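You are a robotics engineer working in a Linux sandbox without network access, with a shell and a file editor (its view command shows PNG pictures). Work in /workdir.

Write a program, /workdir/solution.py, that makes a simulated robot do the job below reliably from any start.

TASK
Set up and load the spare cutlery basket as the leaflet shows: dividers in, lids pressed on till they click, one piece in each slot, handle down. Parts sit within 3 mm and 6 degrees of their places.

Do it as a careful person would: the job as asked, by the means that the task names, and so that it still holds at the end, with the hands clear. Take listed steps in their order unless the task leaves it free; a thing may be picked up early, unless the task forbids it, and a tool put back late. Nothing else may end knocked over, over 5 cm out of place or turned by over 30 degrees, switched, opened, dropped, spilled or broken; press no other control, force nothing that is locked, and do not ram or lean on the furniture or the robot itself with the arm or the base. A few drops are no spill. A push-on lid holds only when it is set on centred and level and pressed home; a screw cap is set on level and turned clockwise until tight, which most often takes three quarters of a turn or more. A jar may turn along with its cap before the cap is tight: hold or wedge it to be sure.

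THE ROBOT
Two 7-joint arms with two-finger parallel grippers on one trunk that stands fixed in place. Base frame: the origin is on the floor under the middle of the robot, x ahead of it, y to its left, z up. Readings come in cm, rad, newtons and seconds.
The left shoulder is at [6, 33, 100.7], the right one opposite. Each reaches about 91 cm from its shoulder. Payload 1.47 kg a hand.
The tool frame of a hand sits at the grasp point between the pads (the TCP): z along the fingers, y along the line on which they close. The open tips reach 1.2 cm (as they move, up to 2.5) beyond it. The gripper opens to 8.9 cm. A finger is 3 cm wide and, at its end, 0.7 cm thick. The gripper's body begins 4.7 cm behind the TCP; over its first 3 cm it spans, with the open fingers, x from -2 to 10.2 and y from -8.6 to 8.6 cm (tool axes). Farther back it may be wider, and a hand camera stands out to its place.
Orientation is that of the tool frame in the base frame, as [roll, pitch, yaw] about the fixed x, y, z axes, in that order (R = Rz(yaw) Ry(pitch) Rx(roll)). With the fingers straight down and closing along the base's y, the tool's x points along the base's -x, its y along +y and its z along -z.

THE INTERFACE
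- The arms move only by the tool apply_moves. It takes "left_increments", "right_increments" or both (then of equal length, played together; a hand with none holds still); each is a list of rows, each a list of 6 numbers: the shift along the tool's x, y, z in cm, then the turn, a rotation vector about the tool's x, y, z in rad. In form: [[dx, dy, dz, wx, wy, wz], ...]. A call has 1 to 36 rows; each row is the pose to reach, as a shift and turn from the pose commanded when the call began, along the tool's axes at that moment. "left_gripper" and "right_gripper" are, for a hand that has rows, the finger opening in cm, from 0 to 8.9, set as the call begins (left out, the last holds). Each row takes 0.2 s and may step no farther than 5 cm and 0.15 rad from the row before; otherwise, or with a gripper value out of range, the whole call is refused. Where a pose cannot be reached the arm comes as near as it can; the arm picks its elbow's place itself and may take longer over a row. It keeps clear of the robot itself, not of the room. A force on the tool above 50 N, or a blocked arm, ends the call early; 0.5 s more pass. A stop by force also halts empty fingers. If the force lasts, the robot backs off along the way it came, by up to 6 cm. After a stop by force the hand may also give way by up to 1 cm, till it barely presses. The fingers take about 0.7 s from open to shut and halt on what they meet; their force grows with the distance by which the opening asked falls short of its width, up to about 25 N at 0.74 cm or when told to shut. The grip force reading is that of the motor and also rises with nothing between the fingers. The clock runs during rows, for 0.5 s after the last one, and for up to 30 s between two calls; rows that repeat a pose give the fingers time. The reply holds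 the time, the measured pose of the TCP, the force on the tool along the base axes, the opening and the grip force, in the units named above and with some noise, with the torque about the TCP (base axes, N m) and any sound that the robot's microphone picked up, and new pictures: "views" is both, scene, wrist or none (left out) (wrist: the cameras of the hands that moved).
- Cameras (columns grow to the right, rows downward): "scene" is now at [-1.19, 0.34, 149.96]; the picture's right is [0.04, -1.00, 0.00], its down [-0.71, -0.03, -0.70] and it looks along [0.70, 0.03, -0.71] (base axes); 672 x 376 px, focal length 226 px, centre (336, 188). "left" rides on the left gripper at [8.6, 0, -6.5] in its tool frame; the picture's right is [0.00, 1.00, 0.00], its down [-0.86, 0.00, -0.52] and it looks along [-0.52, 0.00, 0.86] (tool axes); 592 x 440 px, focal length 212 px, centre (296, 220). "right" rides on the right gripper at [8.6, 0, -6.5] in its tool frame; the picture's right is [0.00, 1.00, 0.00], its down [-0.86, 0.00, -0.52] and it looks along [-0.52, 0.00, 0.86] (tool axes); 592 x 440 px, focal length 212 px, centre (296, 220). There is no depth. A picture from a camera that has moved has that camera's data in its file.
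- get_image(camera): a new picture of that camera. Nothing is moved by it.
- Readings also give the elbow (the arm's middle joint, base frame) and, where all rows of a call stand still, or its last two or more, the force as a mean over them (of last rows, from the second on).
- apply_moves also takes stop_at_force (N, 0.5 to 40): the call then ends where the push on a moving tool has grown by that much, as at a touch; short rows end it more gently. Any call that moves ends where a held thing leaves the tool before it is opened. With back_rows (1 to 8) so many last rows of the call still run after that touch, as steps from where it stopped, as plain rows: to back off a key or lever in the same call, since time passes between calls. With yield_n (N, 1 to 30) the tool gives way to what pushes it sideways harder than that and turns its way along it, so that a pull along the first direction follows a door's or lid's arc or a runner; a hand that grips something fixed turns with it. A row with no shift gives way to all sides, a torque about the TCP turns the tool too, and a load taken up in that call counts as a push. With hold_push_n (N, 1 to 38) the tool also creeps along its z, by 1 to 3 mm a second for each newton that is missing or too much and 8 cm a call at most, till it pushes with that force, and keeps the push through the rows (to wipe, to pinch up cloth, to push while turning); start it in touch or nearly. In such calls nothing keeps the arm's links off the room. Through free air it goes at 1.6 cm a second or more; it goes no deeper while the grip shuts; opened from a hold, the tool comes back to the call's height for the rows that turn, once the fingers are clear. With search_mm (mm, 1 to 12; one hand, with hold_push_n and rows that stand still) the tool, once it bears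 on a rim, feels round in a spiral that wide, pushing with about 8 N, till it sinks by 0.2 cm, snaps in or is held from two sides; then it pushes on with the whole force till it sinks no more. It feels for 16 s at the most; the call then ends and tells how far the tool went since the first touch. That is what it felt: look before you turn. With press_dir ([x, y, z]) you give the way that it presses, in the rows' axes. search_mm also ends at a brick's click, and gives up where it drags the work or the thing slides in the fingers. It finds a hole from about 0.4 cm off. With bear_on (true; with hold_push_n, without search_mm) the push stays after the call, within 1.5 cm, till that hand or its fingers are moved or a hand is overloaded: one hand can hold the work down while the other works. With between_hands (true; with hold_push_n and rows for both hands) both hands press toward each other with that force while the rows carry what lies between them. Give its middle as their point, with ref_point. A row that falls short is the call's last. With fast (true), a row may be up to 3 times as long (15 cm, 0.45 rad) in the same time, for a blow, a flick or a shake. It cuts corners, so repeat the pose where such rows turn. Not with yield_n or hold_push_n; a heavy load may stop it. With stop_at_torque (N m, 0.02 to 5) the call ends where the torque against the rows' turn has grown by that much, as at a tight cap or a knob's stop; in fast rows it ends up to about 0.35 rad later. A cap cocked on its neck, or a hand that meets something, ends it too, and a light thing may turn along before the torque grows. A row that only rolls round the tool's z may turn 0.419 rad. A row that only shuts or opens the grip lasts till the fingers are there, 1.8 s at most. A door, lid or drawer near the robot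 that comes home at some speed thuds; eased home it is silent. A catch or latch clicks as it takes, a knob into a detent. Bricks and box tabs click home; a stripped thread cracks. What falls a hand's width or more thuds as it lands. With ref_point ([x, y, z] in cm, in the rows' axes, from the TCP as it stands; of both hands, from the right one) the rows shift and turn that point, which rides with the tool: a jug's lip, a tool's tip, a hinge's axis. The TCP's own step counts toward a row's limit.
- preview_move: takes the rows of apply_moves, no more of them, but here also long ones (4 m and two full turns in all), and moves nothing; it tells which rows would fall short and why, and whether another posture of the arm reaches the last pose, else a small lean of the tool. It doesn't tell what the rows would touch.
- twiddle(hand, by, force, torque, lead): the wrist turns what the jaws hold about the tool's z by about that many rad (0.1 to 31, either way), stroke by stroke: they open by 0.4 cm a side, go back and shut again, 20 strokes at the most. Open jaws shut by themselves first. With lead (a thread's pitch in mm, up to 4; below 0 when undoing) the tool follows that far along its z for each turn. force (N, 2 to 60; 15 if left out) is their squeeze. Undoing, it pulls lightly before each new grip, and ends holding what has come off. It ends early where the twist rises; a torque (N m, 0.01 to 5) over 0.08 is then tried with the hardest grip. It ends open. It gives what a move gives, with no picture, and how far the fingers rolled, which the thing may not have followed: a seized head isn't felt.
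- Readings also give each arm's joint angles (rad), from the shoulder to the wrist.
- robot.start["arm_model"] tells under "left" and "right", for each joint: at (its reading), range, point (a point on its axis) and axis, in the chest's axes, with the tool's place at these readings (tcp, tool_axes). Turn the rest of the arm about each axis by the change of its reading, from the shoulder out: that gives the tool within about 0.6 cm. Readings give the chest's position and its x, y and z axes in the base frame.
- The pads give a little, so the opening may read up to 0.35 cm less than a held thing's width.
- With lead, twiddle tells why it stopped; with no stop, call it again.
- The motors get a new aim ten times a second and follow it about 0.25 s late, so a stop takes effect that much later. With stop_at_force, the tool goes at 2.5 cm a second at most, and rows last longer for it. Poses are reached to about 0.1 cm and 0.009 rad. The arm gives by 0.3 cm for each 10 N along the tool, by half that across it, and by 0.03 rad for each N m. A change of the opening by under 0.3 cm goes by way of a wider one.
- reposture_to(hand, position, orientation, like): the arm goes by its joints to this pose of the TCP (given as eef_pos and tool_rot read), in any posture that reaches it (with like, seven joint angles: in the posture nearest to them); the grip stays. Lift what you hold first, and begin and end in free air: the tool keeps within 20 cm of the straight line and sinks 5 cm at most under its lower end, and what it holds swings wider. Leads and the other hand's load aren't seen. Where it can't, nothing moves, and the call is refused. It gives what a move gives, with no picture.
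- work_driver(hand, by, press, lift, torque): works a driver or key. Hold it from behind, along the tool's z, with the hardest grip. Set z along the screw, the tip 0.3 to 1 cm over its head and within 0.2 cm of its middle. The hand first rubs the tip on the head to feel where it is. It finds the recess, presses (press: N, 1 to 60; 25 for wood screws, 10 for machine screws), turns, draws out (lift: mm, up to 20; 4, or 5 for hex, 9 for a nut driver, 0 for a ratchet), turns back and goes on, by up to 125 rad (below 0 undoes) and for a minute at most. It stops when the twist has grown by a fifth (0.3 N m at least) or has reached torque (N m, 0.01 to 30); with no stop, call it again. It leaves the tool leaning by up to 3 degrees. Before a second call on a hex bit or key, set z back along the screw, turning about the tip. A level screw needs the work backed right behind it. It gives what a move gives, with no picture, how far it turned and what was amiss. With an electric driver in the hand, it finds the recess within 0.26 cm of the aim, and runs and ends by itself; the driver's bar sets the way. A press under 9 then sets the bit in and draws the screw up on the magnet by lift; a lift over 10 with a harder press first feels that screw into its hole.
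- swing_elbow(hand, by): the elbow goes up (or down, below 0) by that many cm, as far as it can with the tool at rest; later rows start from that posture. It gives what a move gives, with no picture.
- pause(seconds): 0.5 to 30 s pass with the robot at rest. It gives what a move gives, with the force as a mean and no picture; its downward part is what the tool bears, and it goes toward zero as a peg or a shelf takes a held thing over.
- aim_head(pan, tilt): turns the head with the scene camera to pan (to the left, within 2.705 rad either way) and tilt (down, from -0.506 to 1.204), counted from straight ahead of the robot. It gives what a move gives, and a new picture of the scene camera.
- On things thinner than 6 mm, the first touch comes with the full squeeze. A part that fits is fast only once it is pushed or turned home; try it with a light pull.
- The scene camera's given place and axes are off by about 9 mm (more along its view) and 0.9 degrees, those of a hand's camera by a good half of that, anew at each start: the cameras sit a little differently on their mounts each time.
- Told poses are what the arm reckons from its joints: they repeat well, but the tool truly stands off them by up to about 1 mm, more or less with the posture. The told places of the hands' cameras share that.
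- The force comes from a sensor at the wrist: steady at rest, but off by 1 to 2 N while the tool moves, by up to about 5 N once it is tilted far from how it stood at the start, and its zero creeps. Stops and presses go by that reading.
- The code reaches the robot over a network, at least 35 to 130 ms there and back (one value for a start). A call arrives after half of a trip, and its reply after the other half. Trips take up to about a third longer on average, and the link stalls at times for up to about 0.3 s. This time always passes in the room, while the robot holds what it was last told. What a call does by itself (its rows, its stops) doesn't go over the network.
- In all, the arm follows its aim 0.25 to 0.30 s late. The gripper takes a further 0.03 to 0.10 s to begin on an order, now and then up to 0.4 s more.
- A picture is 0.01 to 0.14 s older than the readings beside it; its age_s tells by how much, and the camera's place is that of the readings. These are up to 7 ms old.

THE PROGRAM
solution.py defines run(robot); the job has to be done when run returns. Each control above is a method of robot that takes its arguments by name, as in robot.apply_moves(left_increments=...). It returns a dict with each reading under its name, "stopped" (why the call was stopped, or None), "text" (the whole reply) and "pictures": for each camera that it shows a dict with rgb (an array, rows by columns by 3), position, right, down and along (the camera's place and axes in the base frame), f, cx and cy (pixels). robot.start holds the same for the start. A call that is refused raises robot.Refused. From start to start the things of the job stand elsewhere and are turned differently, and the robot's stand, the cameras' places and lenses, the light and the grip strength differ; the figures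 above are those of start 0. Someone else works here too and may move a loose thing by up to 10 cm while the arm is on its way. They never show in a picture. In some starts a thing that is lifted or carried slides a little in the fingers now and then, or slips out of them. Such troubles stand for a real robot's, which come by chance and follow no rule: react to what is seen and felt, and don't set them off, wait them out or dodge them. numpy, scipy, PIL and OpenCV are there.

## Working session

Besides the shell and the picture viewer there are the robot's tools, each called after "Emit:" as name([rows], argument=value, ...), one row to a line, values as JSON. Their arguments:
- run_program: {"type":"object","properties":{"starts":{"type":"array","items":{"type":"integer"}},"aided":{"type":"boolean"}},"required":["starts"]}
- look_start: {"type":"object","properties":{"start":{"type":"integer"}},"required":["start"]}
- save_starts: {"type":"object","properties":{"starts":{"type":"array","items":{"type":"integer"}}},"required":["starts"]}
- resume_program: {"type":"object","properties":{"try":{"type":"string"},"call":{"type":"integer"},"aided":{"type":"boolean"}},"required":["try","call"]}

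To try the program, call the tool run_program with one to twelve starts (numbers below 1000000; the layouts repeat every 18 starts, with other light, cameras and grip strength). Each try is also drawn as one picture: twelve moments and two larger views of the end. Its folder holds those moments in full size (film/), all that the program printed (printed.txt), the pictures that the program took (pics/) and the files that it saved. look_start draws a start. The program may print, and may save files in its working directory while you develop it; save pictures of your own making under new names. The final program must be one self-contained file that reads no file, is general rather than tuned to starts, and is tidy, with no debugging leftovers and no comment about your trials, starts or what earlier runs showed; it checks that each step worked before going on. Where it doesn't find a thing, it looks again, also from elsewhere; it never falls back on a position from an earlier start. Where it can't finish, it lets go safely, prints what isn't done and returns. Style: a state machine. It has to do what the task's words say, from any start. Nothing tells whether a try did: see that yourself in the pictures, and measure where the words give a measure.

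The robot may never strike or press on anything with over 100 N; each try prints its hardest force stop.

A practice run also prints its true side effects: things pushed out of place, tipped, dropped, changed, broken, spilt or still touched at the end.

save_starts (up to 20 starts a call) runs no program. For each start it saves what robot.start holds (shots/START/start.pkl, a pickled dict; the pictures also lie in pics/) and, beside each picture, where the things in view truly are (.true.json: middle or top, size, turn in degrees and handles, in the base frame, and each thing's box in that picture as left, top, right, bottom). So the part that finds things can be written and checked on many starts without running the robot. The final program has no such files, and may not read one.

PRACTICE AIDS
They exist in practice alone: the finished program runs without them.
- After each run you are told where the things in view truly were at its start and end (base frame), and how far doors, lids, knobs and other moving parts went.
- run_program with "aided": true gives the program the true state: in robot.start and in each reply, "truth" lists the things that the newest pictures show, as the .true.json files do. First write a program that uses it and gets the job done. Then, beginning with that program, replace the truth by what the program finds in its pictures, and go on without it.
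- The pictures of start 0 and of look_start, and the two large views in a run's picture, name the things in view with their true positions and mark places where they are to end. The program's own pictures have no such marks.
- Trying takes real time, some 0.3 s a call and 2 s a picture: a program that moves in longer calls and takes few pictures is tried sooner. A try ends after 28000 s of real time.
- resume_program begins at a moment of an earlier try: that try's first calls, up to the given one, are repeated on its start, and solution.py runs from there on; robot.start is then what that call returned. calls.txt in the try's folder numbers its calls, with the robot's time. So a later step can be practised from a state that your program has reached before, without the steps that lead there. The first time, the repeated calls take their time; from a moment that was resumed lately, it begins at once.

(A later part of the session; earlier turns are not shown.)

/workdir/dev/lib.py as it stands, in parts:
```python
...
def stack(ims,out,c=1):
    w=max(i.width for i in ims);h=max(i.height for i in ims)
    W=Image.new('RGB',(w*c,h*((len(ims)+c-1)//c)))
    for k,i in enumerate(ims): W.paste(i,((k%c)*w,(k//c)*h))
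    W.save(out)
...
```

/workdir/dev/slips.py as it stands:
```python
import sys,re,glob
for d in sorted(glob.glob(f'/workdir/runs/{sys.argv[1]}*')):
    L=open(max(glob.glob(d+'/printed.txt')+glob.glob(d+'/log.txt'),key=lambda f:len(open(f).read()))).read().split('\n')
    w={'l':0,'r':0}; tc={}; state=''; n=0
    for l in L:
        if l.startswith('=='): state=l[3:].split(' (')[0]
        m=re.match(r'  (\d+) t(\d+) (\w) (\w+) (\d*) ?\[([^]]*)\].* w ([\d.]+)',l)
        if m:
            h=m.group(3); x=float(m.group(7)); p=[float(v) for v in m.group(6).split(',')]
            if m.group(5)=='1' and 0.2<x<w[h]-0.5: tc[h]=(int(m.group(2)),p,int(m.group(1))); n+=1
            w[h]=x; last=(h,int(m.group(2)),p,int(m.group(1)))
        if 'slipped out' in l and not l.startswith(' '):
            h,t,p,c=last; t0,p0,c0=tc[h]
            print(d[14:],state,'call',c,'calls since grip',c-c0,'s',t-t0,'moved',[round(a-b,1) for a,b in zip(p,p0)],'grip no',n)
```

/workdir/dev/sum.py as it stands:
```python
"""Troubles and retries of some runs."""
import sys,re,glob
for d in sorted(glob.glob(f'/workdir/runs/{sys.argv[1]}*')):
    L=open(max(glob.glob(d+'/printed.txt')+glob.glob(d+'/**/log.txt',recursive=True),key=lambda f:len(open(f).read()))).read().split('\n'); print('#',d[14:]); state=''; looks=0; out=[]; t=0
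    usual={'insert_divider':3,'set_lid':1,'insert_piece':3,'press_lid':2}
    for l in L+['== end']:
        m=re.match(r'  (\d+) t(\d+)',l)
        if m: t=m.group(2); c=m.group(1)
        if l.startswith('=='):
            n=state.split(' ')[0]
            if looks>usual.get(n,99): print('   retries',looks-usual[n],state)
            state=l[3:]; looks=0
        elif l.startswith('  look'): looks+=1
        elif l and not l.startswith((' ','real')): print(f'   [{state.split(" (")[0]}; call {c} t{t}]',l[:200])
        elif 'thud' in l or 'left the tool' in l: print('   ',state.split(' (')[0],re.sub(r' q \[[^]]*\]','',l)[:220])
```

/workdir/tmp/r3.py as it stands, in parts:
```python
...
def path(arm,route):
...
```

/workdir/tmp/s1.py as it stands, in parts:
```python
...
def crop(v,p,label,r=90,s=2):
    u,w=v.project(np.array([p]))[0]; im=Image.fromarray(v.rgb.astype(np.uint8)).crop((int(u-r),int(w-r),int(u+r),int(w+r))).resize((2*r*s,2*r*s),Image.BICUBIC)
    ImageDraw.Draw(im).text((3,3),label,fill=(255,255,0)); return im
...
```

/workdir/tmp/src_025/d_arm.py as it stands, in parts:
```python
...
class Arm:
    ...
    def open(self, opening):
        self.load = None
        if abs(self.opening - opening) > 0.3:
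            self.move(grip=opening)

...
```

Emit:
run_program(starts=[126,127,128,129,130,131,132,133,134,135,136,137])

```text
start 126: the program ran to its end; ended at 1342 s after 673 calls; force stops 0; side effects: none; picture: runs/025_start126/film.png
truly, at the start (base frame, cm): basket divider middle [63.0, -0.3, 78.4], turned -90.0 degrees; basket divider middle [63.0, -5.5, 78.4], turned -90.0 degrees; basket divider middle [63.0, -10.7, 78.4], turned -90.0 degrees; dinner fork middle [78.3, 36.0, 76.2], turned -90.0 degrees; dinner fork middle [78.3, 31.6, 76.2], turned -90.0 degrees; dinner fork middle [78.3, 27.2, 76.2], turned -90.0 degrees; soup spoon middle [78.0, 22.4, 76.1], turned -90.0 degrees; soup spoon middle [78.0, 17.3, 76.1], turned -90.0 degrees; soup spoon middle [78.0, 12.2, 76.1], turned -90.0 degrees; cake fork middle [76.1, -23.8, 76.2], turned -90.0 degrees; cake fork middle [76.1, -28.2, 76.2], turned -90.0 degrees; cake fork middle [76.1, -32.6, 76.2], turned -90.0 degrees; coffee spoon middle [75.9, -37.1, 76.2], turned -90.0 degrees; coffee spoon middle [75.9, -41.5, 76.2], turned -90.0 degrees; coffee spoon middle [75.9, -45.9, 76.2], turned -90.0 degrees; slotted lid middle [60.2, 40.5, 75.7], turned -130.0 degrees
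truly, at the end (base frame, cm): basket divider middle [79.4, -1.4, 78.8], turned -90.0 degrees; basket divider middle [79.5, -7.4, 78.8], turned -90.0 degrees; basket divider middle [79.5, -13.4, 78.8], turned -90.0 degrees; dinner fork middle [82.7, 1.7, 85.0], turned -90.0 degrees; dinner fork middle [79.4, 1.7, 85.0], turned -90.0 degrees; dinner fork middle [76.1, 1.7, 85.0], turned -90.0 degrees; soup spoon middle [83.0, -4.4, 84.7], turned -89.0 degrees; soup spoon middle [79.7, -4.3, 84.7], turned -89.0 degrees; soup spoon middle [76.3, -4.3, 84.7], turned -90.0 degrees; cake fork middle [79.5, -10.3, 82.8], turned -90.0 degrees; cake fork middle [76.1, -10.4, 82.8], turned -90.0 degrees; coffee spoon middle [82.7, -16.3, 82.6], turned -90.0 degrees; coffee spoon middle [79.5, -16.3, 82.6], turned -89.0 degrees; coffee spoon middle [76.2, -16.3, 82.6], turned -88.0 degrees; slotted lid middle [79.4, 1.6, 83.7], turned -90.0 degrees; slotted lid middle [79.4, -4.4, 83.7], turned -90.0 degrees
672 finish The basket is set up and loaded.

start 127: the program ran to its end; ended at 1236 s after 656 calls; force stops 0; side effects: none; picture: runs/025_start127/film.png
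truly, at the start (base frame, cm): basket divider middle [53.0, 4.7, 78.4], turned -90.0 degrees; basket divider middle [53.0, -0.5, 78.4], turned -90.0 degrees; basket divider middle [53.0, -5.7, 78.4], turned -90.0 degrees; dinner fork middle [68.3, 41.0, 76.2], turned -90.0 degrees; dinner fork middle [68.3, 36.6, 76.2], turned -90.0 degrees; dinner fork middle [68.3, 32.2, 76.2], turned -90.0 degrees; soup spoon middle [68.0, 27.4, 76.1], turned -90.0 degrees; soup spoon middle [68.0, 22.3, 76.1], turned -90.0 degrees; soup spoon middle [68.0, 17.2, 76.1], turned -90.0 degrees; cake fork middle [66.1, -18.8, 76.2], turned -90.0 degrees; cake fork middle [66.1, -23.2, 76.2], turned -90.0 degrees; cake fork middle [66.1, -27.6, 76.2], turned -90.0 degrees; coffee spoon middle [65.9, -32.1, 76.2], turned -90.0 degrees; coffee spoon middle [65.9, -36.5, 76.2], turned -90.0 degrees; coffee spoon middle [65.9, -40.9, 76.2], turned -90.0 degrees; slotted lid middle [50.5, 35.0, 75.9], turned 3.0 degrees
truly, at the end (base frame, cm): basket divider middle [69.5, 3.4, 78.8], turned -90.0 degrees; basket divider middle [69.5, -2.5, 78.8], turned -90.0 degrees; basket divider middle [69.5, -8.5, 78.8], turned -90.0 degrees; dinner fork middle [72.7, 6.6, 85.0], turned -90.0 degrees; dinner fork middle [69.4, 6.6, 85.0], turned -90.0 degrees; dinner fork middle [66.1, 6.6, 85.0], turned -89.0 degrees; soup spoon middle [72.9, 0.5, 84.7], turned -90.0 degrees; soup spoon middle [69.7, 0.5, 84.7], turned -90.0 degrees; soup spoon middle [66.4, 0.6, 84.7], turned -90.0 degrees; cake fork middle [72.7, -5.5, 82.8], turned -90.0 degrees; cake fork middle [69.4, -5.4, 82.8], turned -90.0 degrees; cake fork middle [66.1, -5.5, 82.8], turned -94.0 degrees; coffee spoon middle [72.7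, -11.5, 82.6], turned -88.0 degrees; coffee spoon middle [69.4, -11.4, 82.6], turned -90.0 degrees; coffee spoon middle [66.2, -11.4, 82.6], turned -90.0 degrees; slotted lid middle [69.5, 6.5, 83.7], turned -90.0 degrees
577 insert_piece coffee spoon 3: reposture_to was refused: it found no way there; nothing moved
581 recover coffee spoon 3: reposture_to was refused: it found no way there; nothing moved
598 pick coffee spoon 3: the fingers met something above the coffee spoon
654 finish The basket is set up and loaded.

start 128: the program ran to its end; ended at 1147 s after 587 calls; force stops 0; side effects: none; picture: runs/025_start128/film.png
truly, at the start (base frame, cm): basket divider middle [48.0, 9.7, 78.4], turned -90.0 degrees; basket divider middle [48.0, 4.5, 78.4], turned -90.0 degrees; basket divider middle [48.0, -0.7, 78.4], turned -90.0 degrees; dinner fork middle [63.3, 46.0, 76.2], turned -90.0 degrees; dinner fork middle [63.3, 41.6, 76.2], turned -90.0 degrees; dinner fork middle [63.3, 37.2, 76.2], turned -90.0 degrees; soup spoon middle [63.0, 32.4, 76.1], turned -90.0 degrees; soup spoon middle [63.0, 27.3, 76.1], turned -90.0 degrees; soup spoon middle [63.0, 22.2, 76.1], turned -90.0 degrees; cake fork middle [61.1, -13.8, 76.2], turned -90.0 degrees; cake fork middle [61.1, -18.2, 76.2], turned -90.0 degrees; cake fork middle [61.1, -22.6, 76.2], turned -90.0 degrees; coffee spoon middle [60.9, -27.1, 76.2], turned -90.0 degrees; coffee spoon middle [60.9, -31.5, 76.2], turned -90.0 degrees; coffee spoon middle [60.9, -35.9, 76.2], turned -90.0 degrees; slotted lid middle [45.1, 49.3, 75.9], turned 159.0 degrees
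truly, at the end (base frame, cm): basket divider middle [64.4, 8.3, 78.8], turned -90.0 degrees; basket divider middle [64.4, 2.3, 78.8], turned -90.0 degrees; basket divider middle [64.4, -3.6, 78.8], turned -90.0 degrees; dinner fork middle [67.6, 11.4, 85.0], turned -90.0 degrees; dinner fork middle [64.3, 11.4, 85.0], turned -90.0 degrees; dinner fork middle [61.0, 11.4, 85.0], turned -90.0 degrees; soup spoon middle [67.9, 5.3, 84.7], turned -90.0 degrees; soup spoon middle [64.5, 5.4, 84.7], turned -90.0 degrees; soup spoon middle [61.2, 5.4, 84.7], turned -90.0 degrees; cake fork middle [67.6, -0.6, 82.8], turned -90.0 degrees; cake fork middle [64.3, -0.6, 82.8], turned -90.0 degrees; cake fork middle [61.2, -0.6, 82.8], turned -90.0 degrees; coffee spoon middle [67.8, -6.6, 82.6], turned -90.0 degrees; coffee spoon middle [64.4, -6.7, 82.6], turned -89.0 degrees; coffee spoon middle [61.2, -6.6, 82.6], turned -90.0 degrees; slotted lid middle [64.4, 11.3, 83.7], turned 90.0 degrees
585 finish The basket is set up and loaded.

start 129: the program ran to its end; ended at 1345 s after 724 calls; force stops 0; side effects: none; picture: runs/025_start129/film.png
truly, at the start (base frame, cm): basket divider middle [48.0, -5.3, 78.4], turned -90.0 degrees; basket divider middle [48.0, -10.5, 78.4], turned -90.0 degrees; basket divider middle [48.0, -15.7, 78.4], turned -90.0 degrees; dinner fork middle [63.3, 31.0, 76.2], turned -90.0 degrees; dinner fork middle [63.3, 26.6, 76.2], turned -90.0 degrees; dinner fork middle [63.3, 22.2, 76.2], turned -90.0 degrees; soup spoon middle [63.0, 17.4, 76.1], turned -90.0 degrees; soup spoon middle [63.0, 12.3, 76.1], turned -90.0 degrees; soup spoon middle [63.0, 7.2, 76.1], turned -90.0 degrees; cake fork middle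 [61.1, -28.8, 76.2], turned -90.0 degrees; cake fork middle [61.1, -33.2, 76.2], turned -90.0 degrees; cake fork middle [61.1, -37.6, 76.2], turned -90.0 degrees; coffee spoon middle [60.9, -42.1, 76.2], turned -90.0 degrees; coffee spoon middle [60.9, -46.5, 76.2], turned -90.0 degrees; coffee spoon middle [60.9, -50.9, 76.2], turned -90.0 degrees; slotted lid middle [45.5, 25.0, 75.9], turned 3.0 degrees
truly, at the end (base frame, cm): basket divider middle [64.5, -6.3, 78.8], turned -90.0 degrees; basket divider middle [64.4, -12.3, 78.8], turned -90.0 degrees; basket divider middle [64.5, -18.3, 78.8], turned 90.0 degrees; dinner fork middle [67.6, -3.3, 85.0], turned -90.0 degrees; dinner fork middle [64.3, -3.3, 85.0], turned -90.0 degrees; dinner fork middle [61.1, -3.3, 85.0], turned -93.0 degrees; soup spoon middle [67.9, -9.4, 84.7], turned -91.0 degrees; soup spoon middle [64.7, -9.4, 84.7], turned -91.0 degrees; soup spoon middle [61.3, -9.3, 84.7], turned -90.0 degrees; cake fork middle [67.7, -15.4, 82.8], turned -90.0 degrees; cake fork middle [64.3, -15.3, 82.8], turned -90.0 degrees; cake fork middle [61.0, -15.4, 82.8], turned -94.0 degrees; coffee spoon middle [67.6, -21.4, 82.6], turned -91.0 degrees; coffee spoon middle [64.3, -21.4, 82.6], turned -90.0 degrees; coffee spoon middle [61.0, -21.3, 82.6], turned -90.0 degrees; slotted lid middle [64.4, -3.4, 83.7], turned -90.0 degrees
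81 pick divider 3: the part slipped out of the fingers
256 pick dinner fork 2: the part slipped out of the fingers
333 insert_piece dinner fork 3: the part slipped out of the fingers
356 pick dinner fork 3: the part slipped out of the fingers
721 finish The basket is set up and loaded.

start 130: the program ran to its end; ended at 1351 s after 692 calls; force stops 0; side effects: none; picture: runs/025_start130/film.png
truly, at the start (base frame, cm): basket divider middle [63.0, -0.3, 78.4], turned -90.0 degrees; basket divider middle [63.0, -5.5, 78.4], turned -90.0 degrees; basket divider middle [63.0, -10.7, 78.4], turned -90.0 degrees; dinner fork middle [78.3, 36.0, 76.2], turned -90.0 degrees; dinner fork middle [78.3, 31.6, 76.2], turned -90.0 degrees; dinner fork middle [78.3, 27.2, 76.2], turned -90.0 degrees; soup spoon middle [78.0, 22.4, 76.1], turned -90.0 degrees; soup spoon middle [78.0, 17.3, 76.1], turned -90.0 degrees; soup spoon middle [78.0, 12.2, 76.1], turned -90.0 degrees; cake fork middle [76.1, -23.8, 76.2], turned -90.0 degrees; cake fork middle [76.1, -28.2, 76.2], turned -90.0 degrees; cake fork middle [76.1, -32.6, 76.2], turned -90.0 degrees; coffee spoon middle [75.9, -37.1, 76.2], turned -90.0 degrees; coffee spoon middle [75.9, -41.5, 76.2], turned -90.0 degrees; coffee spoon middle [75.9, -45.9, 76.2], turned -90.0 degrees; slotted lid middle [61.9, 37.8, 75.9], turned 161.0 degrees
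truly, at the end (base frame, cm): basket divider middle [79.4, -1.3, 78.8], turned -90.0 degrees; basket divider middle [79.5, -7.3, 78.8], turned -90.0 degrees; basket divider middle [79.5, -13.3, 78.8], turned -90.0 degrees; dinner fork middle [82.7, 1.7, 85.0], turned -90.0 degrees; dinner fork middle [79.4, 1.8, 85.0], turned -90.0 degrees; dinner fork middle [76.2, 1.8, 85.0], turned -90.0 degrees; soup spoon middle [83.0, -4.3, 84.7], turned -90.0 degrees; soup spoon middle [79.7, -4.2, 84.7], turned -90.0 degrees; soup spoon middle [76.3, -4.2, 84.7], turned -90.0 degrees; cake fork middle [76.1, -10.3, 82.8], turned -90.0 degrees; coffee spoon middle [79.5, -16.3, 82.6], turned -90.0 degrees; coffee spoon middle [76.2, -16.2, 82.6], turned -90.0 degrees; slotted lid middle [79.4, 1.7, 83.8], turned 90.0 degrees; slotted lid middle [79.4, -4.3, 83.8], turned 90.0 degrees; slotted lid middle [79.4, -10.3, 83.8], turned 90.0 degrees; slotted lid middle [79.4, -16.3, 83.7], turned -90.0 degrees
642 hand_over coffee spoon 3: the part slipped out of the fingers
691 finish The basket is set up and loaded.

start 131: the program ran to its end; ended at 1176 s after 601 calls; force stops 0; side effects: none; picture: runs/025_start131/film.png
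truly, at the start (base frame, cm): basket divider middle [48.0, 9.7, 78.4], turned -90.0 degrees; basket divider middle [48.0, 4.5, 78.4], turned -90.0 degrees; basket divider middle [48.0, -0.7, 78.4], turned -90.0 degrees; dinner fork middle [63.3, 46.0, 76.2], turned -90.0 degrees; dinner fork middle [63.3, 41.6, 76.2], turned -90.0 degrees; dinner fork middle [63.3, 37.2, 76.2], turned -90.0 degrees; soup spoon middle [63.0, 32.4, 76.1], turned -90.0 degrees; soup spoon middle [63.0, 27.3, 76.1], turned -90.0 degrees; soup spoon middle [63.0, 22.2, 76.1], turned -90.0 degrees; cake fork middle [61.1, -13.8, 76.2], turned -90.0 degrees; cake fork middle [61.1, -18.2, 76.2], turned -90.0 degrees; cake fork middle [61.1, -22.6, 76.2], turned -90.0 degrees; coffee spoon middle [60.9, -27.1, 76.2], turned -90.0 degrees; coffee spoon middle [60.9, -31.5, 76.2], turned -90.0 degrees; coffee spoon middle [60.9, -35.9, 76.2], turned -90.0 degrees; slotted lid middle [43.2, 48.1, 75.9], turned -180.0 degrees
truly, at the end (base frame, cm): basket divider middle [64.5, 8.6, 78.8], turned -90.0 degrees; basket divider middle [64.5, 2.7, 78.8], turned -90.0 degrees; basket divider middle [64.6, -3.3, 78.8], turned -90.0 degrees; dinner fork middle [67.6, 11.6, 85.0], turned -90.0 degrees; dinner fork middle [64.3, 11.7, 85.0], turned -90.0 degrees; dinner fork middle [61.0, 11.7, 85.0], turned -90.0 degrees; soup spoon middle [67.9, 5.6, 84.7], turned -90.0 degrees; soup spoon middle [64.7, 5.7, 84.7], turned -90.0 degrees; soup spoon middle [61.3, 5.6, 84.7], turned -90.0 degrees; cake fork middle [67.7, -0.3, 82.8], turned -90.0 degrees; cake fork middle [64.5, -0.4, 82.8], turned -90.0 degrees; cake fork middle [61.1, -0.3, 82.8], turned -90.0 degrees; coffee spoon middle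 [67.8, -6.3, 82.6], turned -90.0 degrees; coffee spoon middle [64.5, -6.4, 82.6], turned -89.0 degrees; coffee spoon middle [61.2, -6.3, 82.6], turned -90.0 degrees; slotted lid middle [64.4, 11.6, 83.7], turned -90.0 degrees
184 press_lid lid 4: the left arm was stopped: stopped in row 3 (left hand): the held thing left the tool; the commanded pos
599 finish The basket is set up and loaded.

start 132: the program ran to its end; ended at 1133 s after 605 calls; force stops 0; side effects: none; picture: runs/025_start132/film.png
truly, at the start (base frame, cm): basket divider middle [43.0, -0.3, 78.4], turned -90.0 degrees; basket divider middle [43.0, -5.5, 78.4], turned -90.0 degrees; basket divider middle [43.0, -10.7, 78.4], turned -90.0 degrees; dinner fork middle [58.3, 36.0, 76.2], turned -90.0 degrees; dinner fork middle [58.3, 31.6, 76.2], turned -90.0 degrees; dinner fork middle [58.3, 27.2, 76.2], turned -90.0 degrees; soup spoon middle [58.0, 22.4, 76.1], turned -90.0 degrees; soup spoon middle [58.0, 17.3, 76.1], turned -90.0 degrees; soup spoon middle [58.0, 12.2, 76.1], turned -90.0 degrees; cake fork middle [56.1, -23.8, 76.2], turned -90.0 degrees; cake fork middle [56.1, -28.2, 76.2], turned -90.0 degrees; cake fork middle [56.1, -32.6, 76.2], turned -90.0 degrees; coffee spoon middle [55.9, -37.1, 76.2], turned -90.0 degrees; coffee spoon middle [55.9, -41.5, 76.2], turned -90.0 degrees; coffee spoon middle [55.9, -45.9, 76.2], turned -90.0 degrees; slotted lid middle [42.8, 36.3, 75.9], turned 12.0 degrees
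truly, at the end (base frame, cm): basket divider middle [59.3, -1.1, 78.8], turned -90.0 degrees; basket divider middle [59.3, -7.1, 78.8], turned -90.0 degrees; basket divider middle [59.3, -13.1, 78.8], turned -90.0 degrees; dinner fork middle [62.6, 1.9, 85.0], turned -90.0 degrees; dinner fork middle [59.3, 2.0, 85.0], turned -90.0 degrees; dinner fork middle [56.0, 2.0, 85.0], turned -90.0 degrees; soup spoon middle [62.8, -4.2, 84.7], turned -91.0 degrees; soup spoon middle [59.6, -4.1, 84.7], turned -91.0 degrees; soup spoon middle [56.2, -4.1, 84.7], turned -91.0 degrees; cake fork middle [62.5, -10.1, 82.8], turned -91.0 degrees; cake fork middle [59.2, -10.1, 82.8], turned -90.0 degrees; cake fork middle [56.0, -10.0, 82.8], turned -90.0 degrees; coffee spoon middle [62.7, -16.1, 82.6], turned -90.0 degrees; coffee spoon middle [59.2, -16.0, 82.6], turned -90.0 degrees; coffee spoon middle [55.9, -16.0, 82.6], turned -90.0 degrees; slotted lid middle [59.4, 1.9, 83.7], turned -90.0 degrees
602 finish The basket is set up and loaded.

start 133: the program ran to its end; ended at 1256 s after 641 calls; force stops 0; side effects: none; picture: runs/025_start133/film.png
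truly, at the start (base frame, cm): basket divider middle [53.0, -0.3, 78.4], turned -90.0 degrees; basket divider middle [53.0, -5.5, 78.4], turned -90.0 degrees; basket divider middle [53.0, -10.7, 78.4], turned -90.0 degrees; dinner fork middle [68.3, 36.0, 76.2], turned -90.0 degrees; dinner fork middle [68.3, 31.6, 76.2], turned -90.0 degrees; dinner fork middle [68.3, 27.2, 76.2], turned -90.0 degrees; soup spoon middle [68.0, 22.4, 76.1], turned -90.0 degrees; soup spoon middle [68.0, 17.3, 76.1], turned -90.0 degrees; soup spoon middle [68.0, 12.2, 76.1], turned -90.0 degrees; cake fork middle [66.1, -23.8, 76.2], turned -90.0 degrees; cake fork middle [66.1, -28.2, 76.2], turned -90.0 degrees; cake fork middle [66.1, -32.6, 76.2], turned -90.0 degrees; coffee spoon middle [65.9, -37.1, 76.2], turned -90.0 degrees; coffee spoon middle [65.9, -41.5, 76.2], turned -90.0 degrees; coffee spoon middle [65.9, -45.9, 76.2], turned -90.0 degrees; slotted lid middle [62.9, 48.4, 75.1], turned -127.0 degrees
truly, at the end (base frame, cm): basket divider middle [69.4, -1.3, 78.8], turned -90.0 degrees; basket divider middle [69.5, -7.3, 78.8], turned -90.0 degrees; basket divider middle [69.5, -13.4, 78.8], turned 90.0 degrees; dinner fork middle [72.7, 1.7, 85.0], turned -89.0 degrees; dinner fork middle [69.4, 1.7, 85.0], turned -90.0 degrees; dinner fork middle [66.2, 1.7, 85.0], turned -90.0 degrees; soup spoon middle [72.8, -4.4, 84.7], turned -90.0 degrees; soup spoon middle [69.6, -4.3, 84.7], turned -90.0 degrees; soup spoon middle [66.2, -4.3, 84.7], turned -91.0 degrees; cake fork middle [72.7, -10.3, 82.8], turned -90.0 degrees; cake fork middle [69.4, -10.3, 82.8], turned -90.0 degrees; cake fork middle [66.1, -10.3, 82.8], turned -94.0 degrees; coffee spoon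 middle [72.7, -16.3, 82.6], turned -88.0 degrees; coffee spoon middle [69.4, -16.2, 82.6], turned -90.0 degrees; coffee spoon middle [66.1, -16.3, 82.6], turned -89.0 degrees; slotted lid middle [69.4, 1.7, 83.8], turned -90.0 degrees
80 pick divider 3: the part slipped out of the fingers
638 finish The basket is set up and loaded.

start 134: the program ran to its end; ended at 1260 s after 658 calls; force stops 0; side effects: none; picture: runs/025_start134/film.png
truly, at the start (base frame, cm): basket divider middle [48.0, -10.3, 78.4], turned -90.0 degrees; basket divider middle [48.0, -15.5, 78.4], turned -90.0 degrees; basket divider middle [48.0, -20.7, 78.4], turned -90.0 degrees; dinner fork middle [63.3, 26.0, 76.2], turned -90.0 degrees; dinner fork middle [63.3, 21.6, 76.2], turned -90.0 degrees; dinner fork middle [63.3, 17.2, 76.2], turned -90.0 degrees; soup spoon middle [63.0, 12.4, 76.1], turned -90.0 degrees; soup spoon middle [63.0, 7.3, 76.1], turned -90.0 degrees; soup spoon middle [63.0, 2.2, 76.1], turned -90.0 degrees; cake fork middle [61.1, -33.8, 76.2], turned -90.0 degrees; cake fork middle [61.1, -38.2, 76.2], turned -90.0 degrees; cake fork middle [61.1, -42.6, 76.2], turned -90.0 degrees; coffee spoon middle [60.9, -47.1, 76.2], turned -90.0 degrees; coffee spoon middle [60.9, -51.5, 76.2], turned -90.0 degrees; coffee spoon middle [60.9, -55.9, 76.2], turned -90.0 degrees; slotted lid middle [48.3, 28.3, 75.9], turned 174.0 degrees
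truly, at the end (base frame, cm): basket divider middle [64.5, -11.3, 78.8], turned -90.0 degrees; basket divider middle [64.5, -17.3, 78.8], turned -90.0 degrees; basket divider middle [64.5, -23.3, 78.8], turned -90.0 degrees; dinner fork middle [67.6, -8.2, 85.0], turned -90.0 degrees; dinner fork middle [64.3, -8.2, 85.0], turned -90.0 degrees; dinner fork middle [61.0, -8.2, 85.0], turned -90.0 degrees; soup spoon middle [67.8, -14.2, 84.7], turned -89.0 degrees; soup spoon middle [64.5, -14.3, 84.7], turned -90.0 degrees; soup spoon middle [61.2, -14.3, 84.7], turned -90.0 degrees; cake fork middle [67.7, -20.4, 82.8], turned -90.0 degrees; cake fork middle [64.4, -20.3, 82.8], turned -90.0 degrees; cake fork middle [61.1, -20.2, 82.8], turned -90.0 degrees; coffee spoon middle [67.8, -26.2, 82.6], turned -90.0 degrees; coffee spoon middle [64.5, -26.2, 82.6], turned -89.0 degrees; coffee spoon middle [61.2, -26.2, 82.6], turned -90.0 degrees; slotted lid middle [64.4, -8.3, 83.7], turned 90.0 degrees
657 finish The basket is set up and loaded.

start 135: the program ran to its end; ended at 1180 s after 619 calls; force stops 0; side effects: none; picture: runs/025_start135/film.png
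truly, at the start (base frame, cm): basket divider middle [58.0, 4.7, 78.4], turned -90.0 degrees; basket divider middle [58.0, -0.5, 78.4], turned -90.0 degrees; basket divider middle [58.0, -5.7, 78.4], turned -90.0 degrees; dinner fork middle [73.3, 41.0, 76.2], turned -90.0 degrees; dinner fork middle [73.3, 36.6, 76.2], turned -90.0 degrees; dinner fork middle [73.3, 32.2, 76.2], turned -90.0 degrees; soup spoon middle [73.0, 27.4, 76.1], turned -90.0 degrees; soup spoon middle [73.0, 22.3, 76.1], turned -90.0 degrees; soup spoon middle [73.0, 17.2, 76.1], turned -90.0 degrees; cake fork middle [71.1, -18.8, 76.2], turned -90.0 degrees; cake fork middle [71.1, -23.2, 76.2], turned -90.0 degrees; cake fork middle [71.1, -27.6, 76.2], turned -90.0 degrees; coffee spoon middle [70.9, -32.1, 76.2], turned -90.0 degrees; coffee spoon middle [70.9, -36.5, 76.2], turned -90.0 degrees; coffee spoon middle [70.9, -40.9, 76.2], turned -90.0 degrees; slotted lid middle [54.6, 43.3, 75.9], turned 130.0 degrees
truly, at the end (base frame, cm): basket divider middle [74.5, 3.6, 78.8], turned -90.0 degrees; basket divider middle [74.5, -2.4, 78.8], turned -90.0 degrees; basket divider middle [74.4, -8.4, 78.8], turned -90.0 degrees; dinner fork middle [77.6, 6.6, 85.0], turned -90.0 degrees; dinner fork middle [74.5, 6.5, 85.0], turned -90.0 degrees; dinner fork middle [71.1, 6.6, 85.0], turned -90.0 degrees; soup spoon middle [77.9, 0.6, 84.7], turned -90.0 degrees; soup spoon middle [74.7, 0.6, 84.7], turned -90.0 degrees; soup spoon middle [71.3, 0.6, 84.7], turned -91.0 degrees; cake fork middle [77.8, -5.4, 82.8], turned -90.0 degrees; cake fork middle [74.5, -5.5, 82.8], turned -90.0 degrees; cake fork middle [71.2, -5.5, 82.8], turned -90.0 degrees; coffee spoon middle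 [77.8, -11.4, 82.6], turned -90.0 degrees; coffee spoon middle [74.6, -11.5, 82.6], turned -90.0 degrees; coffee spoon middle [71.2, -11.5, 82.6], turned -90.0 degrees; slotted lid middle [74.4, 6.6, 83.7], turned 90.0 degrees
499 pick coffee spoon 1: the fingers did not get hold of the coffee spoon
616 finish The basket is set up and loaded.

start 136: the program ran to its end; ended at 1156 s after 611 calls; force stops 0; side effects: none; picture: runs/025_start136/film.png
truly, at the start (base frame, cm): basket divider middle [48.0, -5.3, 78.4], turned -90.0 degrees; basket divider middle [48.0, -10.5, 78.4], turned -90.0 degrees; basket divider middle [48.0, -15.7, 78.4], turned -90.0 degrees; dinner fork middle [63.3, 31.0, 76.2], turned -90.0 degrees; dinner fork middle [63.3, 26.6, 76.2], turned -90.0 degrees; dinner fork middle [63.3, 22.2, 76.2], turned -90.0 degrees; soup spoon middle [63.0, 17.4, 76.1], turned -90.0 degrees; soup spoon middle [63.0, 12.3, 76.1], turned -90.0 degrees; soup spoon middle [63.0, 7.2, 76.1], turned -90.0 degrees; cake fork middle [61.1, -28.8, 76.2], turned -90.0 degrees; cake fork middle [61.1, -33.2, 76.2], turned -90.0 degrees; cake fork middle [61.1, -37.6, 76.2], turned -90.0 degrees; coffee spoon middle [60.9, -42.1, 76.2], turned -90.0 degrees; coffee spoon middle [60.9, -46.5, 76.2], turned -90.0 degrees; coffee spoon middle [60.9, -50.9, 76.2], turned -90.0 degrees; slotted lid middle [45.5, 25.0, 75.9], turned 3.0 degrees
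truly, at the end (base frame, cm): basket divider middle [64.4, -6.4, 78.8], turned -90.0 degrees; basket divider middle [64.3, -12.4, 78.8], turned -90.0 degrees; basket divider middle [64.5, -18.5, 78.8], turned -90.0 degrees; dinner fork middle [67.6, -3.4, 85.0], turned -90.0 degrees; dinner fork middle [64.3, -3.4, 85.0], turned -90.0 degrees; dinner fork middle [61.0, -3.4, 85.0], turned -90.0 degrees; soup spoon middle [67.8, -9.4, 84.7], turned -90.0 degrees; soup spoon middle [64.5, -9.4, 84.7], turned -90.0 degrees; soup spoon middle [61.2, -9.4, 84.7], turned -90.0 degrees; cake fork middle [67.8, -15.5, 82.8], turned -90.0 degrees; cake fork middle [64.4, -15.4, 82.8], turned -90.0 degrees; cake fork middle [61.2, -15.5, 82.8], turned -90.0 degrees; coffee spoon middle [67.7, -21.4, 82.6], turned -90.0 degrees; coffee spoon middle [64.5, -21.4, 82.6], turned -90.0 degrees; coffee spoon middle [61.2, -21.4, 82.6], turned -90.0 degrees; slotted lid middle [64.3, -3.4, 83.7], turned -90.0 degrees
608 finish The basket is set up and loaded.

start 137: the program ran to its end; ended at 1557 s after 814 calls; force stops 0; side effects: none; picture: runs/025_start137/film.png
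truly, at the start (base frame, cm): basket divider middle [48.0, -5.3, 78.4], turned -90.0 degrees; basket divider middle [48.0, -10.5, 78.4], turned -90.0 degrees; basket divider middle [48.0, -15.7, 78.4], turned -90.0 degrees; dinner fork middle [63.3, 31.0, 76.2], turned -90.0 degrees; dinner fork middle [63.3, 26.6, 76.2], turned -90.0 degrees; dinner fork middle [63.3, 22.2, 76.2], turned -90.0 degrees; soup spoon middle [63.0, 17.4, 76.1], turned -90.0 degrees; soup spoon middle [63.0, 12.3, 76.1], turned -90.0 degrees; soup spoon middle [63.0, 7.2, 76.1], turned -90.0 degrees; cake fork middle [61.1, -28.8, 76.2], turned -90.0 degrees; cake fork middle [61.1, -33.2, 76.2], turned -90.0 degrees; cake fork middle [61.1, -37.6, 76.2], turned -90.0 degrees; coffee spoon middle [60.9, -42.1, 76.2], turned -90.0 degrees; coffee spoon middle [60.9, -46.5, 76.2], turned -90.0 degrees; coffee spoon middle [60.9, -50.9, 76.2], turned -90.0 degrees; slotted lid middle [44.2, 27.2, 75.9], turned 47.0 degrees
truly, at the end (base frame, cm): basket divider middle [64.4, -6.4, 78.8], turned -89.0 degrees; basket divider middle [64.5, -12.4, 78.8], turned -90.0 degrees; basket divider middle [64.5, -18.5, 78.8], turned -90.0 degrees; dinner fork middle [67.7, -3.4, 85.0], turned -90.0 degrees; dinner fork middle [64.5, -3.3, 85.0], turned -90.0 degrees; dinner fork middle [61.0, -3.4, 85.0], turned -90.0 degrees; soup spoon middle [68.0, -9.4, 84.7], turned -90.0 degrees; soup spoon middle [64.6, -9.4, 84.7], turned -90.0 degrees; soup spoon middle [61.2, -9.4, 84.7], turned -90.0 degrees; cake fork middle [67.8, -15.5, 82.8], turned -90.0 degrees; cake fork middle [64.5, -15.4, 82.8], turned -93.0 degrees; cake fork middle [61.2, -15.4, 82.8], turned -89.0 degrees; coffee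 spoon middle [67.9, -21.4, 82.6], turned -95.0 degrees; coffee spoon middle [64.5, -21.4, 82.6], turned -88.0 degrees; coffee spoon middle [61.2, -21.4, 82.6], turned -89.0 degrees; slotted lid middle [64.4, -3.4, 83.7], turned -90.0 degrees
13 calibrate divider 1: the right camera's pictures of the basket do not agree
26 calibrate divider 1: the right camera's pictures of the basket do not agree
559 lay_down coffee spoon 1: the part slipped out of the fingers
628 insert_piece coffee spoon 1: the coffee spoon does not sit in the fingers as it should
658 insert_piece coffee spoon 1: the part slipped out of the fingers
811 finish The basket is set up and loaded.
```

```bash
cd /workdir; export OMP_NUM_THREADS=1; python3 dev/sum.py 025 | cut -c1-190; python3 dev/slips.py 025; ls runs/025_start130/film
```

```text
# 025_start126
   retries 1 insert_piece cake fork 2 (call 478, cpu 141, real 1288)
   [finish ; call 671 t1340] The basket is set up and loaded.
# 025_start127
   [insert_piece coffee spoon 3; call 575 t1086] coffee spoon 3: reposture_to was refused: it found no way there; nothing moved
   [recover coffee spoon 3; call 579 t1088] coffee spoon 3: reposture_to was refused: it found no way there; nothing moved
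   [pick coffee spoon 3; call 598 t1126] coffee spoon 3: the fingers met something above the coffee spoon
   [finish ; call 653 t1232] The basket is set up and loaded.
# 025_start128
   retries 1 set_lid lid 4 (call 170, cpu 66, real 563)
   [finish ; call 584 t1143] The basket is set up and loaded.
# 025_start129
    pick divider 3   81 t190 r app 5 [47.27, -15.63, 88.1] F [0.5, -0.2, 0.3] w 0.0 stopped in row 5 (right hand): the held thing left the tool; the commanded pose is now the measured one
   [pick divider 3; call 81 t190] divider 3: the part slipped out of the fingers
   retries 1 set_lid lid 1 (call 128, cpu 73, real 493)
   [pick dinner fork 2; call 256 t498] dinner fork 2: the part slipped out of the fingers
   retries 1 insert_piece dinner fork 2 (call 294, cpu 103, real 832)
    insert_piece dinner fork 3   333 t644 r rep  [48.8, -6.49, 115.02] F [1.8, -0.1, 0.6] w 0.0 stopped (right hand): the held thing left the tool; the commanded pose is now the measured one
   [insert_piece dinner fork 3; call 333 t644] dinner fork 3: the part slipped out of the fingers
   [pick dinner fork 3; call 356 t691] dinner fork 3: the part slipped out of the fingers
   [finish ; call 720 t1339] The basket is set up and loaded.
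# 025_start130
    hand_over coffee spoon 3   642 t1260 l app 5 [56.79, 7.66, 93.82] F [-0.2, 0.1, 0.3] w 0.0 heard: thud
   [hand_over coffee spoon 3; call 642 t1260] coffee spoon 3: the part slipped out of the fingers
   [finish ; call 690 t1348] The basket is set up and loaded.
# 025_start131
    press_lid lid 4   184 t384 l app 4 [62.83, -6.28, 87.03] F [-0.1, 0.8, 1.1] w 2.6 stopped in row 3 (left hand): the held thing left the tool; the commanded pose is now the measured one
   [press_lid lid 4; call 184 t384] lid 4: the left arm was stopped: stopped in row 3 (left hand): the held thing left the tool; the commanded pose is now the measured one
   [finish ; call 598 t1172] The basket is set up and loaded.
# 025_start132
   retries 2 set_lid lid 4 (call 170, cpu 69, real 558)
   retries 1 insert_piece cake fork 1 (call 414, cpu 119, real 1132)
   [finish ; call 601 t1127] The basket is set up and loaded.
# 025_start133
   [pick divider 3; call 80 t198] divider 3: the part slipped out of the fingers
   retries 1 set_lid lid 4 (call 213, cpu 101, real 704)
   retries 1 insert_piece dinner fork 3 (call 314, cpu 121, real 943)
   [finish ; call 637 t1250] The basket is set up and loaded.
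# 025_start134
   [finish ; call 656 t1258] The basket is set up and loaded.
# 025_start135
   [pick coffee spoon 1; call 499 t960] coffee spoon 1: the fingers did not get hold of the coffee spoon
   [finish ; call 615 t1174] The basket is set up and loaded.
# 025_start136
   [finish ; call 607 t1151] The basket is set up and loaded.
# 025_start137
   [calibrate divider 1; call 12 t26] divider 1: the right camera's pictures of the basket do not agree
   [calibrate divider 1; call 25 t65] divider 1: the right camera's pictures of the basket do not agree
   retries 1 set_lid lid 3 (call 185, cpu 108, real 671)
   retries 1 insert_piece soup spoon 2 (call 381, cpu 144, real 1132)
    lay_down coffee spoon 1   559 t1098 r app 9 [48.15, -42.01, 99.3] F [-1.2, -0.1, -0.3] w 0.0 heard: thud stopped in row 9 (right hand): the held thing left the tool; the commanded pose i
   [lay_down coffee spoon 1; call 559 t1098] coffee spoon 1: the part slipped out of the fingers
   [insert_piece coffee spoon 1; call 627 t1225] coffee spoon 1: the coffee spoon does not sit in the fingers as it should
   retries 3 insert_piece coffee spoon 1 (call 607, cpu 199, real 1663)
    insert_piece coffee spoon 1   657 t1282 r app 4 [48.16, -29.67, 92.34] F [-0.3, -0.6, -0.6] w 1.56 heard: thud
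    insert_piece coffee spoon 1   658 t1283 r rep  [47.72, -29.91, 91.97] F [-0.4, 0.5, 0.2] w 0.0 stopped (right hand): the held thing left the tool; the commanded pose is now the measured 
   [insert_piece coffee spoon 1; call 658 t1283] coffee spoon 1: the part slipped out of the fingers
   retries 1 insert_piece coffee spoon 1 (call 723, cpu 225, real 1897)
   [finish ; call 810 t1552] The basket is set up and loaded.
025_start129 pick divider 3 call 81 calls since grip 1 s 2 moved [-0.1, 0.0, 6.0] grip no 3
025_start129 pick dinner fork 2 call 256 calls since grip 1 s 1 moved [0.0, -0.0, 6.0] grip no 11
025_start129 insert_piece dinner fork 3 call 333 calls since grip 5 s 11 moved [0.6, 25.8, 33.4] grip no 15
025_start129 pick dinner fork 3 call 356 calls since grip 1 s 2 moved [-0.1, -0.1, 6.0] grip no 16
025_start130 hand_over coffee spoon 3 call 642 calls since grip 2 s 4 moved [-6.1, -0.1, 16.0] grip no 40
025_start133 pick divider 3 call 80 calls since grip 1 s 1 moved [-0.0, 0.1, 6.1] grip no 3
025_start137 lay_down coffee spoon 1 call 559 calls since grip 2 s 8 moved [-8.6, 0.1, 21.2] grip no 27
025_start137 insert_piece coffee spoon 1 call 658 calls since grip 5 s 9 moved [-0.5, -0.2, 9.6] grip no 32
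00_0s.png
01_54s.png
02_105s.png
03_150s.png
04_211s.png
05_303s.png
06_474s.png
07_655s.png
08_853s.png
09_1000s.png
10_1173s.png
11_1351s.png
```

View /workdir/runs/025_start130/film.png

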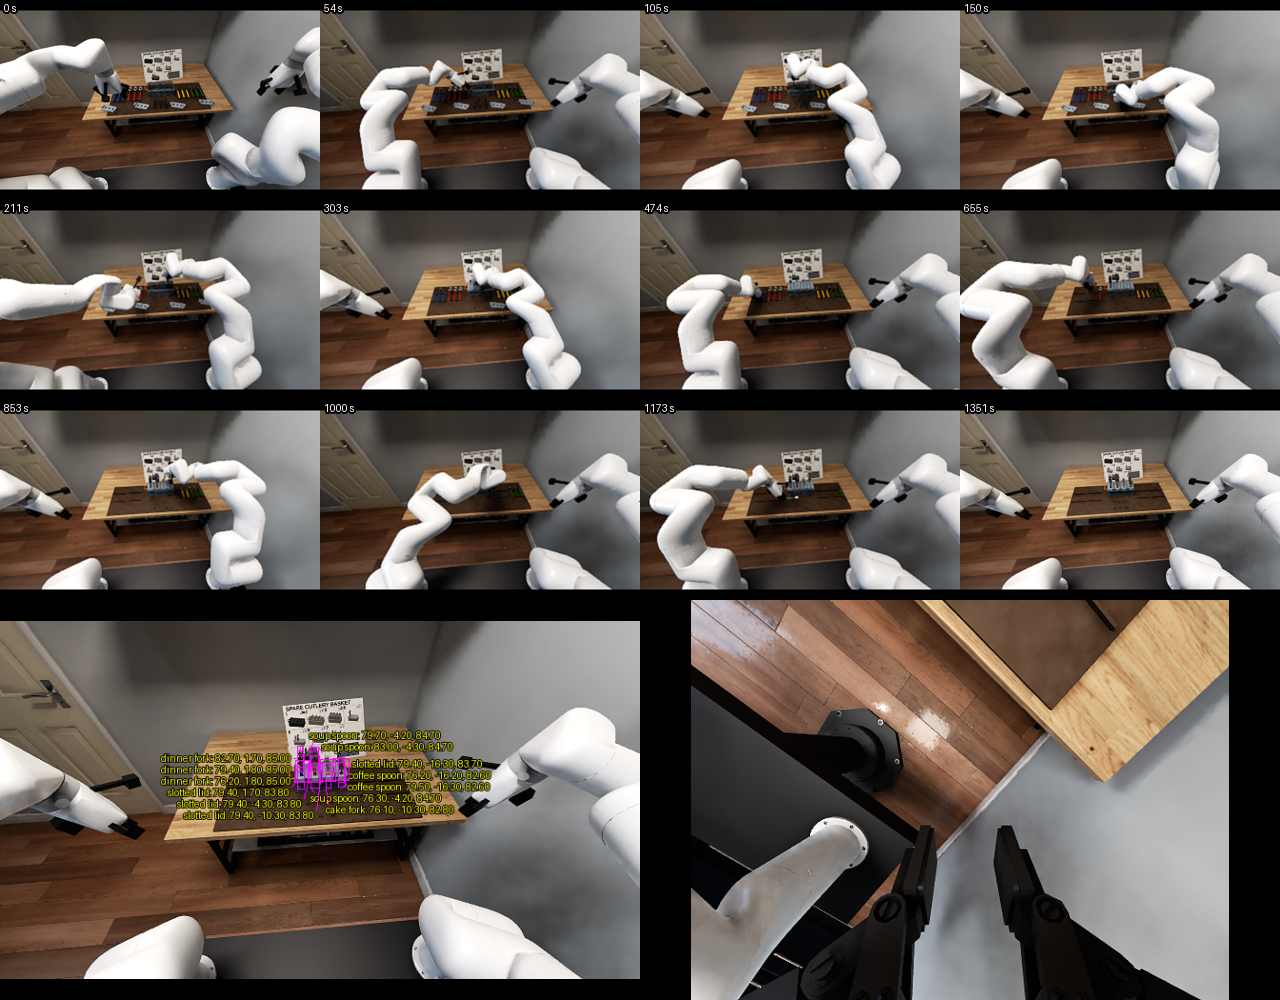

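```bash
cd /workdir; export OMP_NUM_THREADS=1; cat > tmp/last.py <<'E'
import sys; sys.path.insert(0,'dev')
from lib import *
ims=[]
for d in sys.argv[1:]:
    fs=sorted(glob.glob(f'runs/{d}/pics/*.png'))
    fs=[f for f in fs if 'scene' not in f]
    im=Image.open(fs[-1]).convert('RGB').crop((120,40,472,400)).resize((704,720),Image.BICUBIC); ImageDraw.Draw(im).text((4,4),d,fill=(255,255,0)); ims.append(im)
stack(ims,'tmp/last.png',2)
E
ls runs/025_start130/pics | tail -3; python3 tmp/last.py 025_start126 025_start130
```

```text
742_right.png
748_right.json
748_right.png
```

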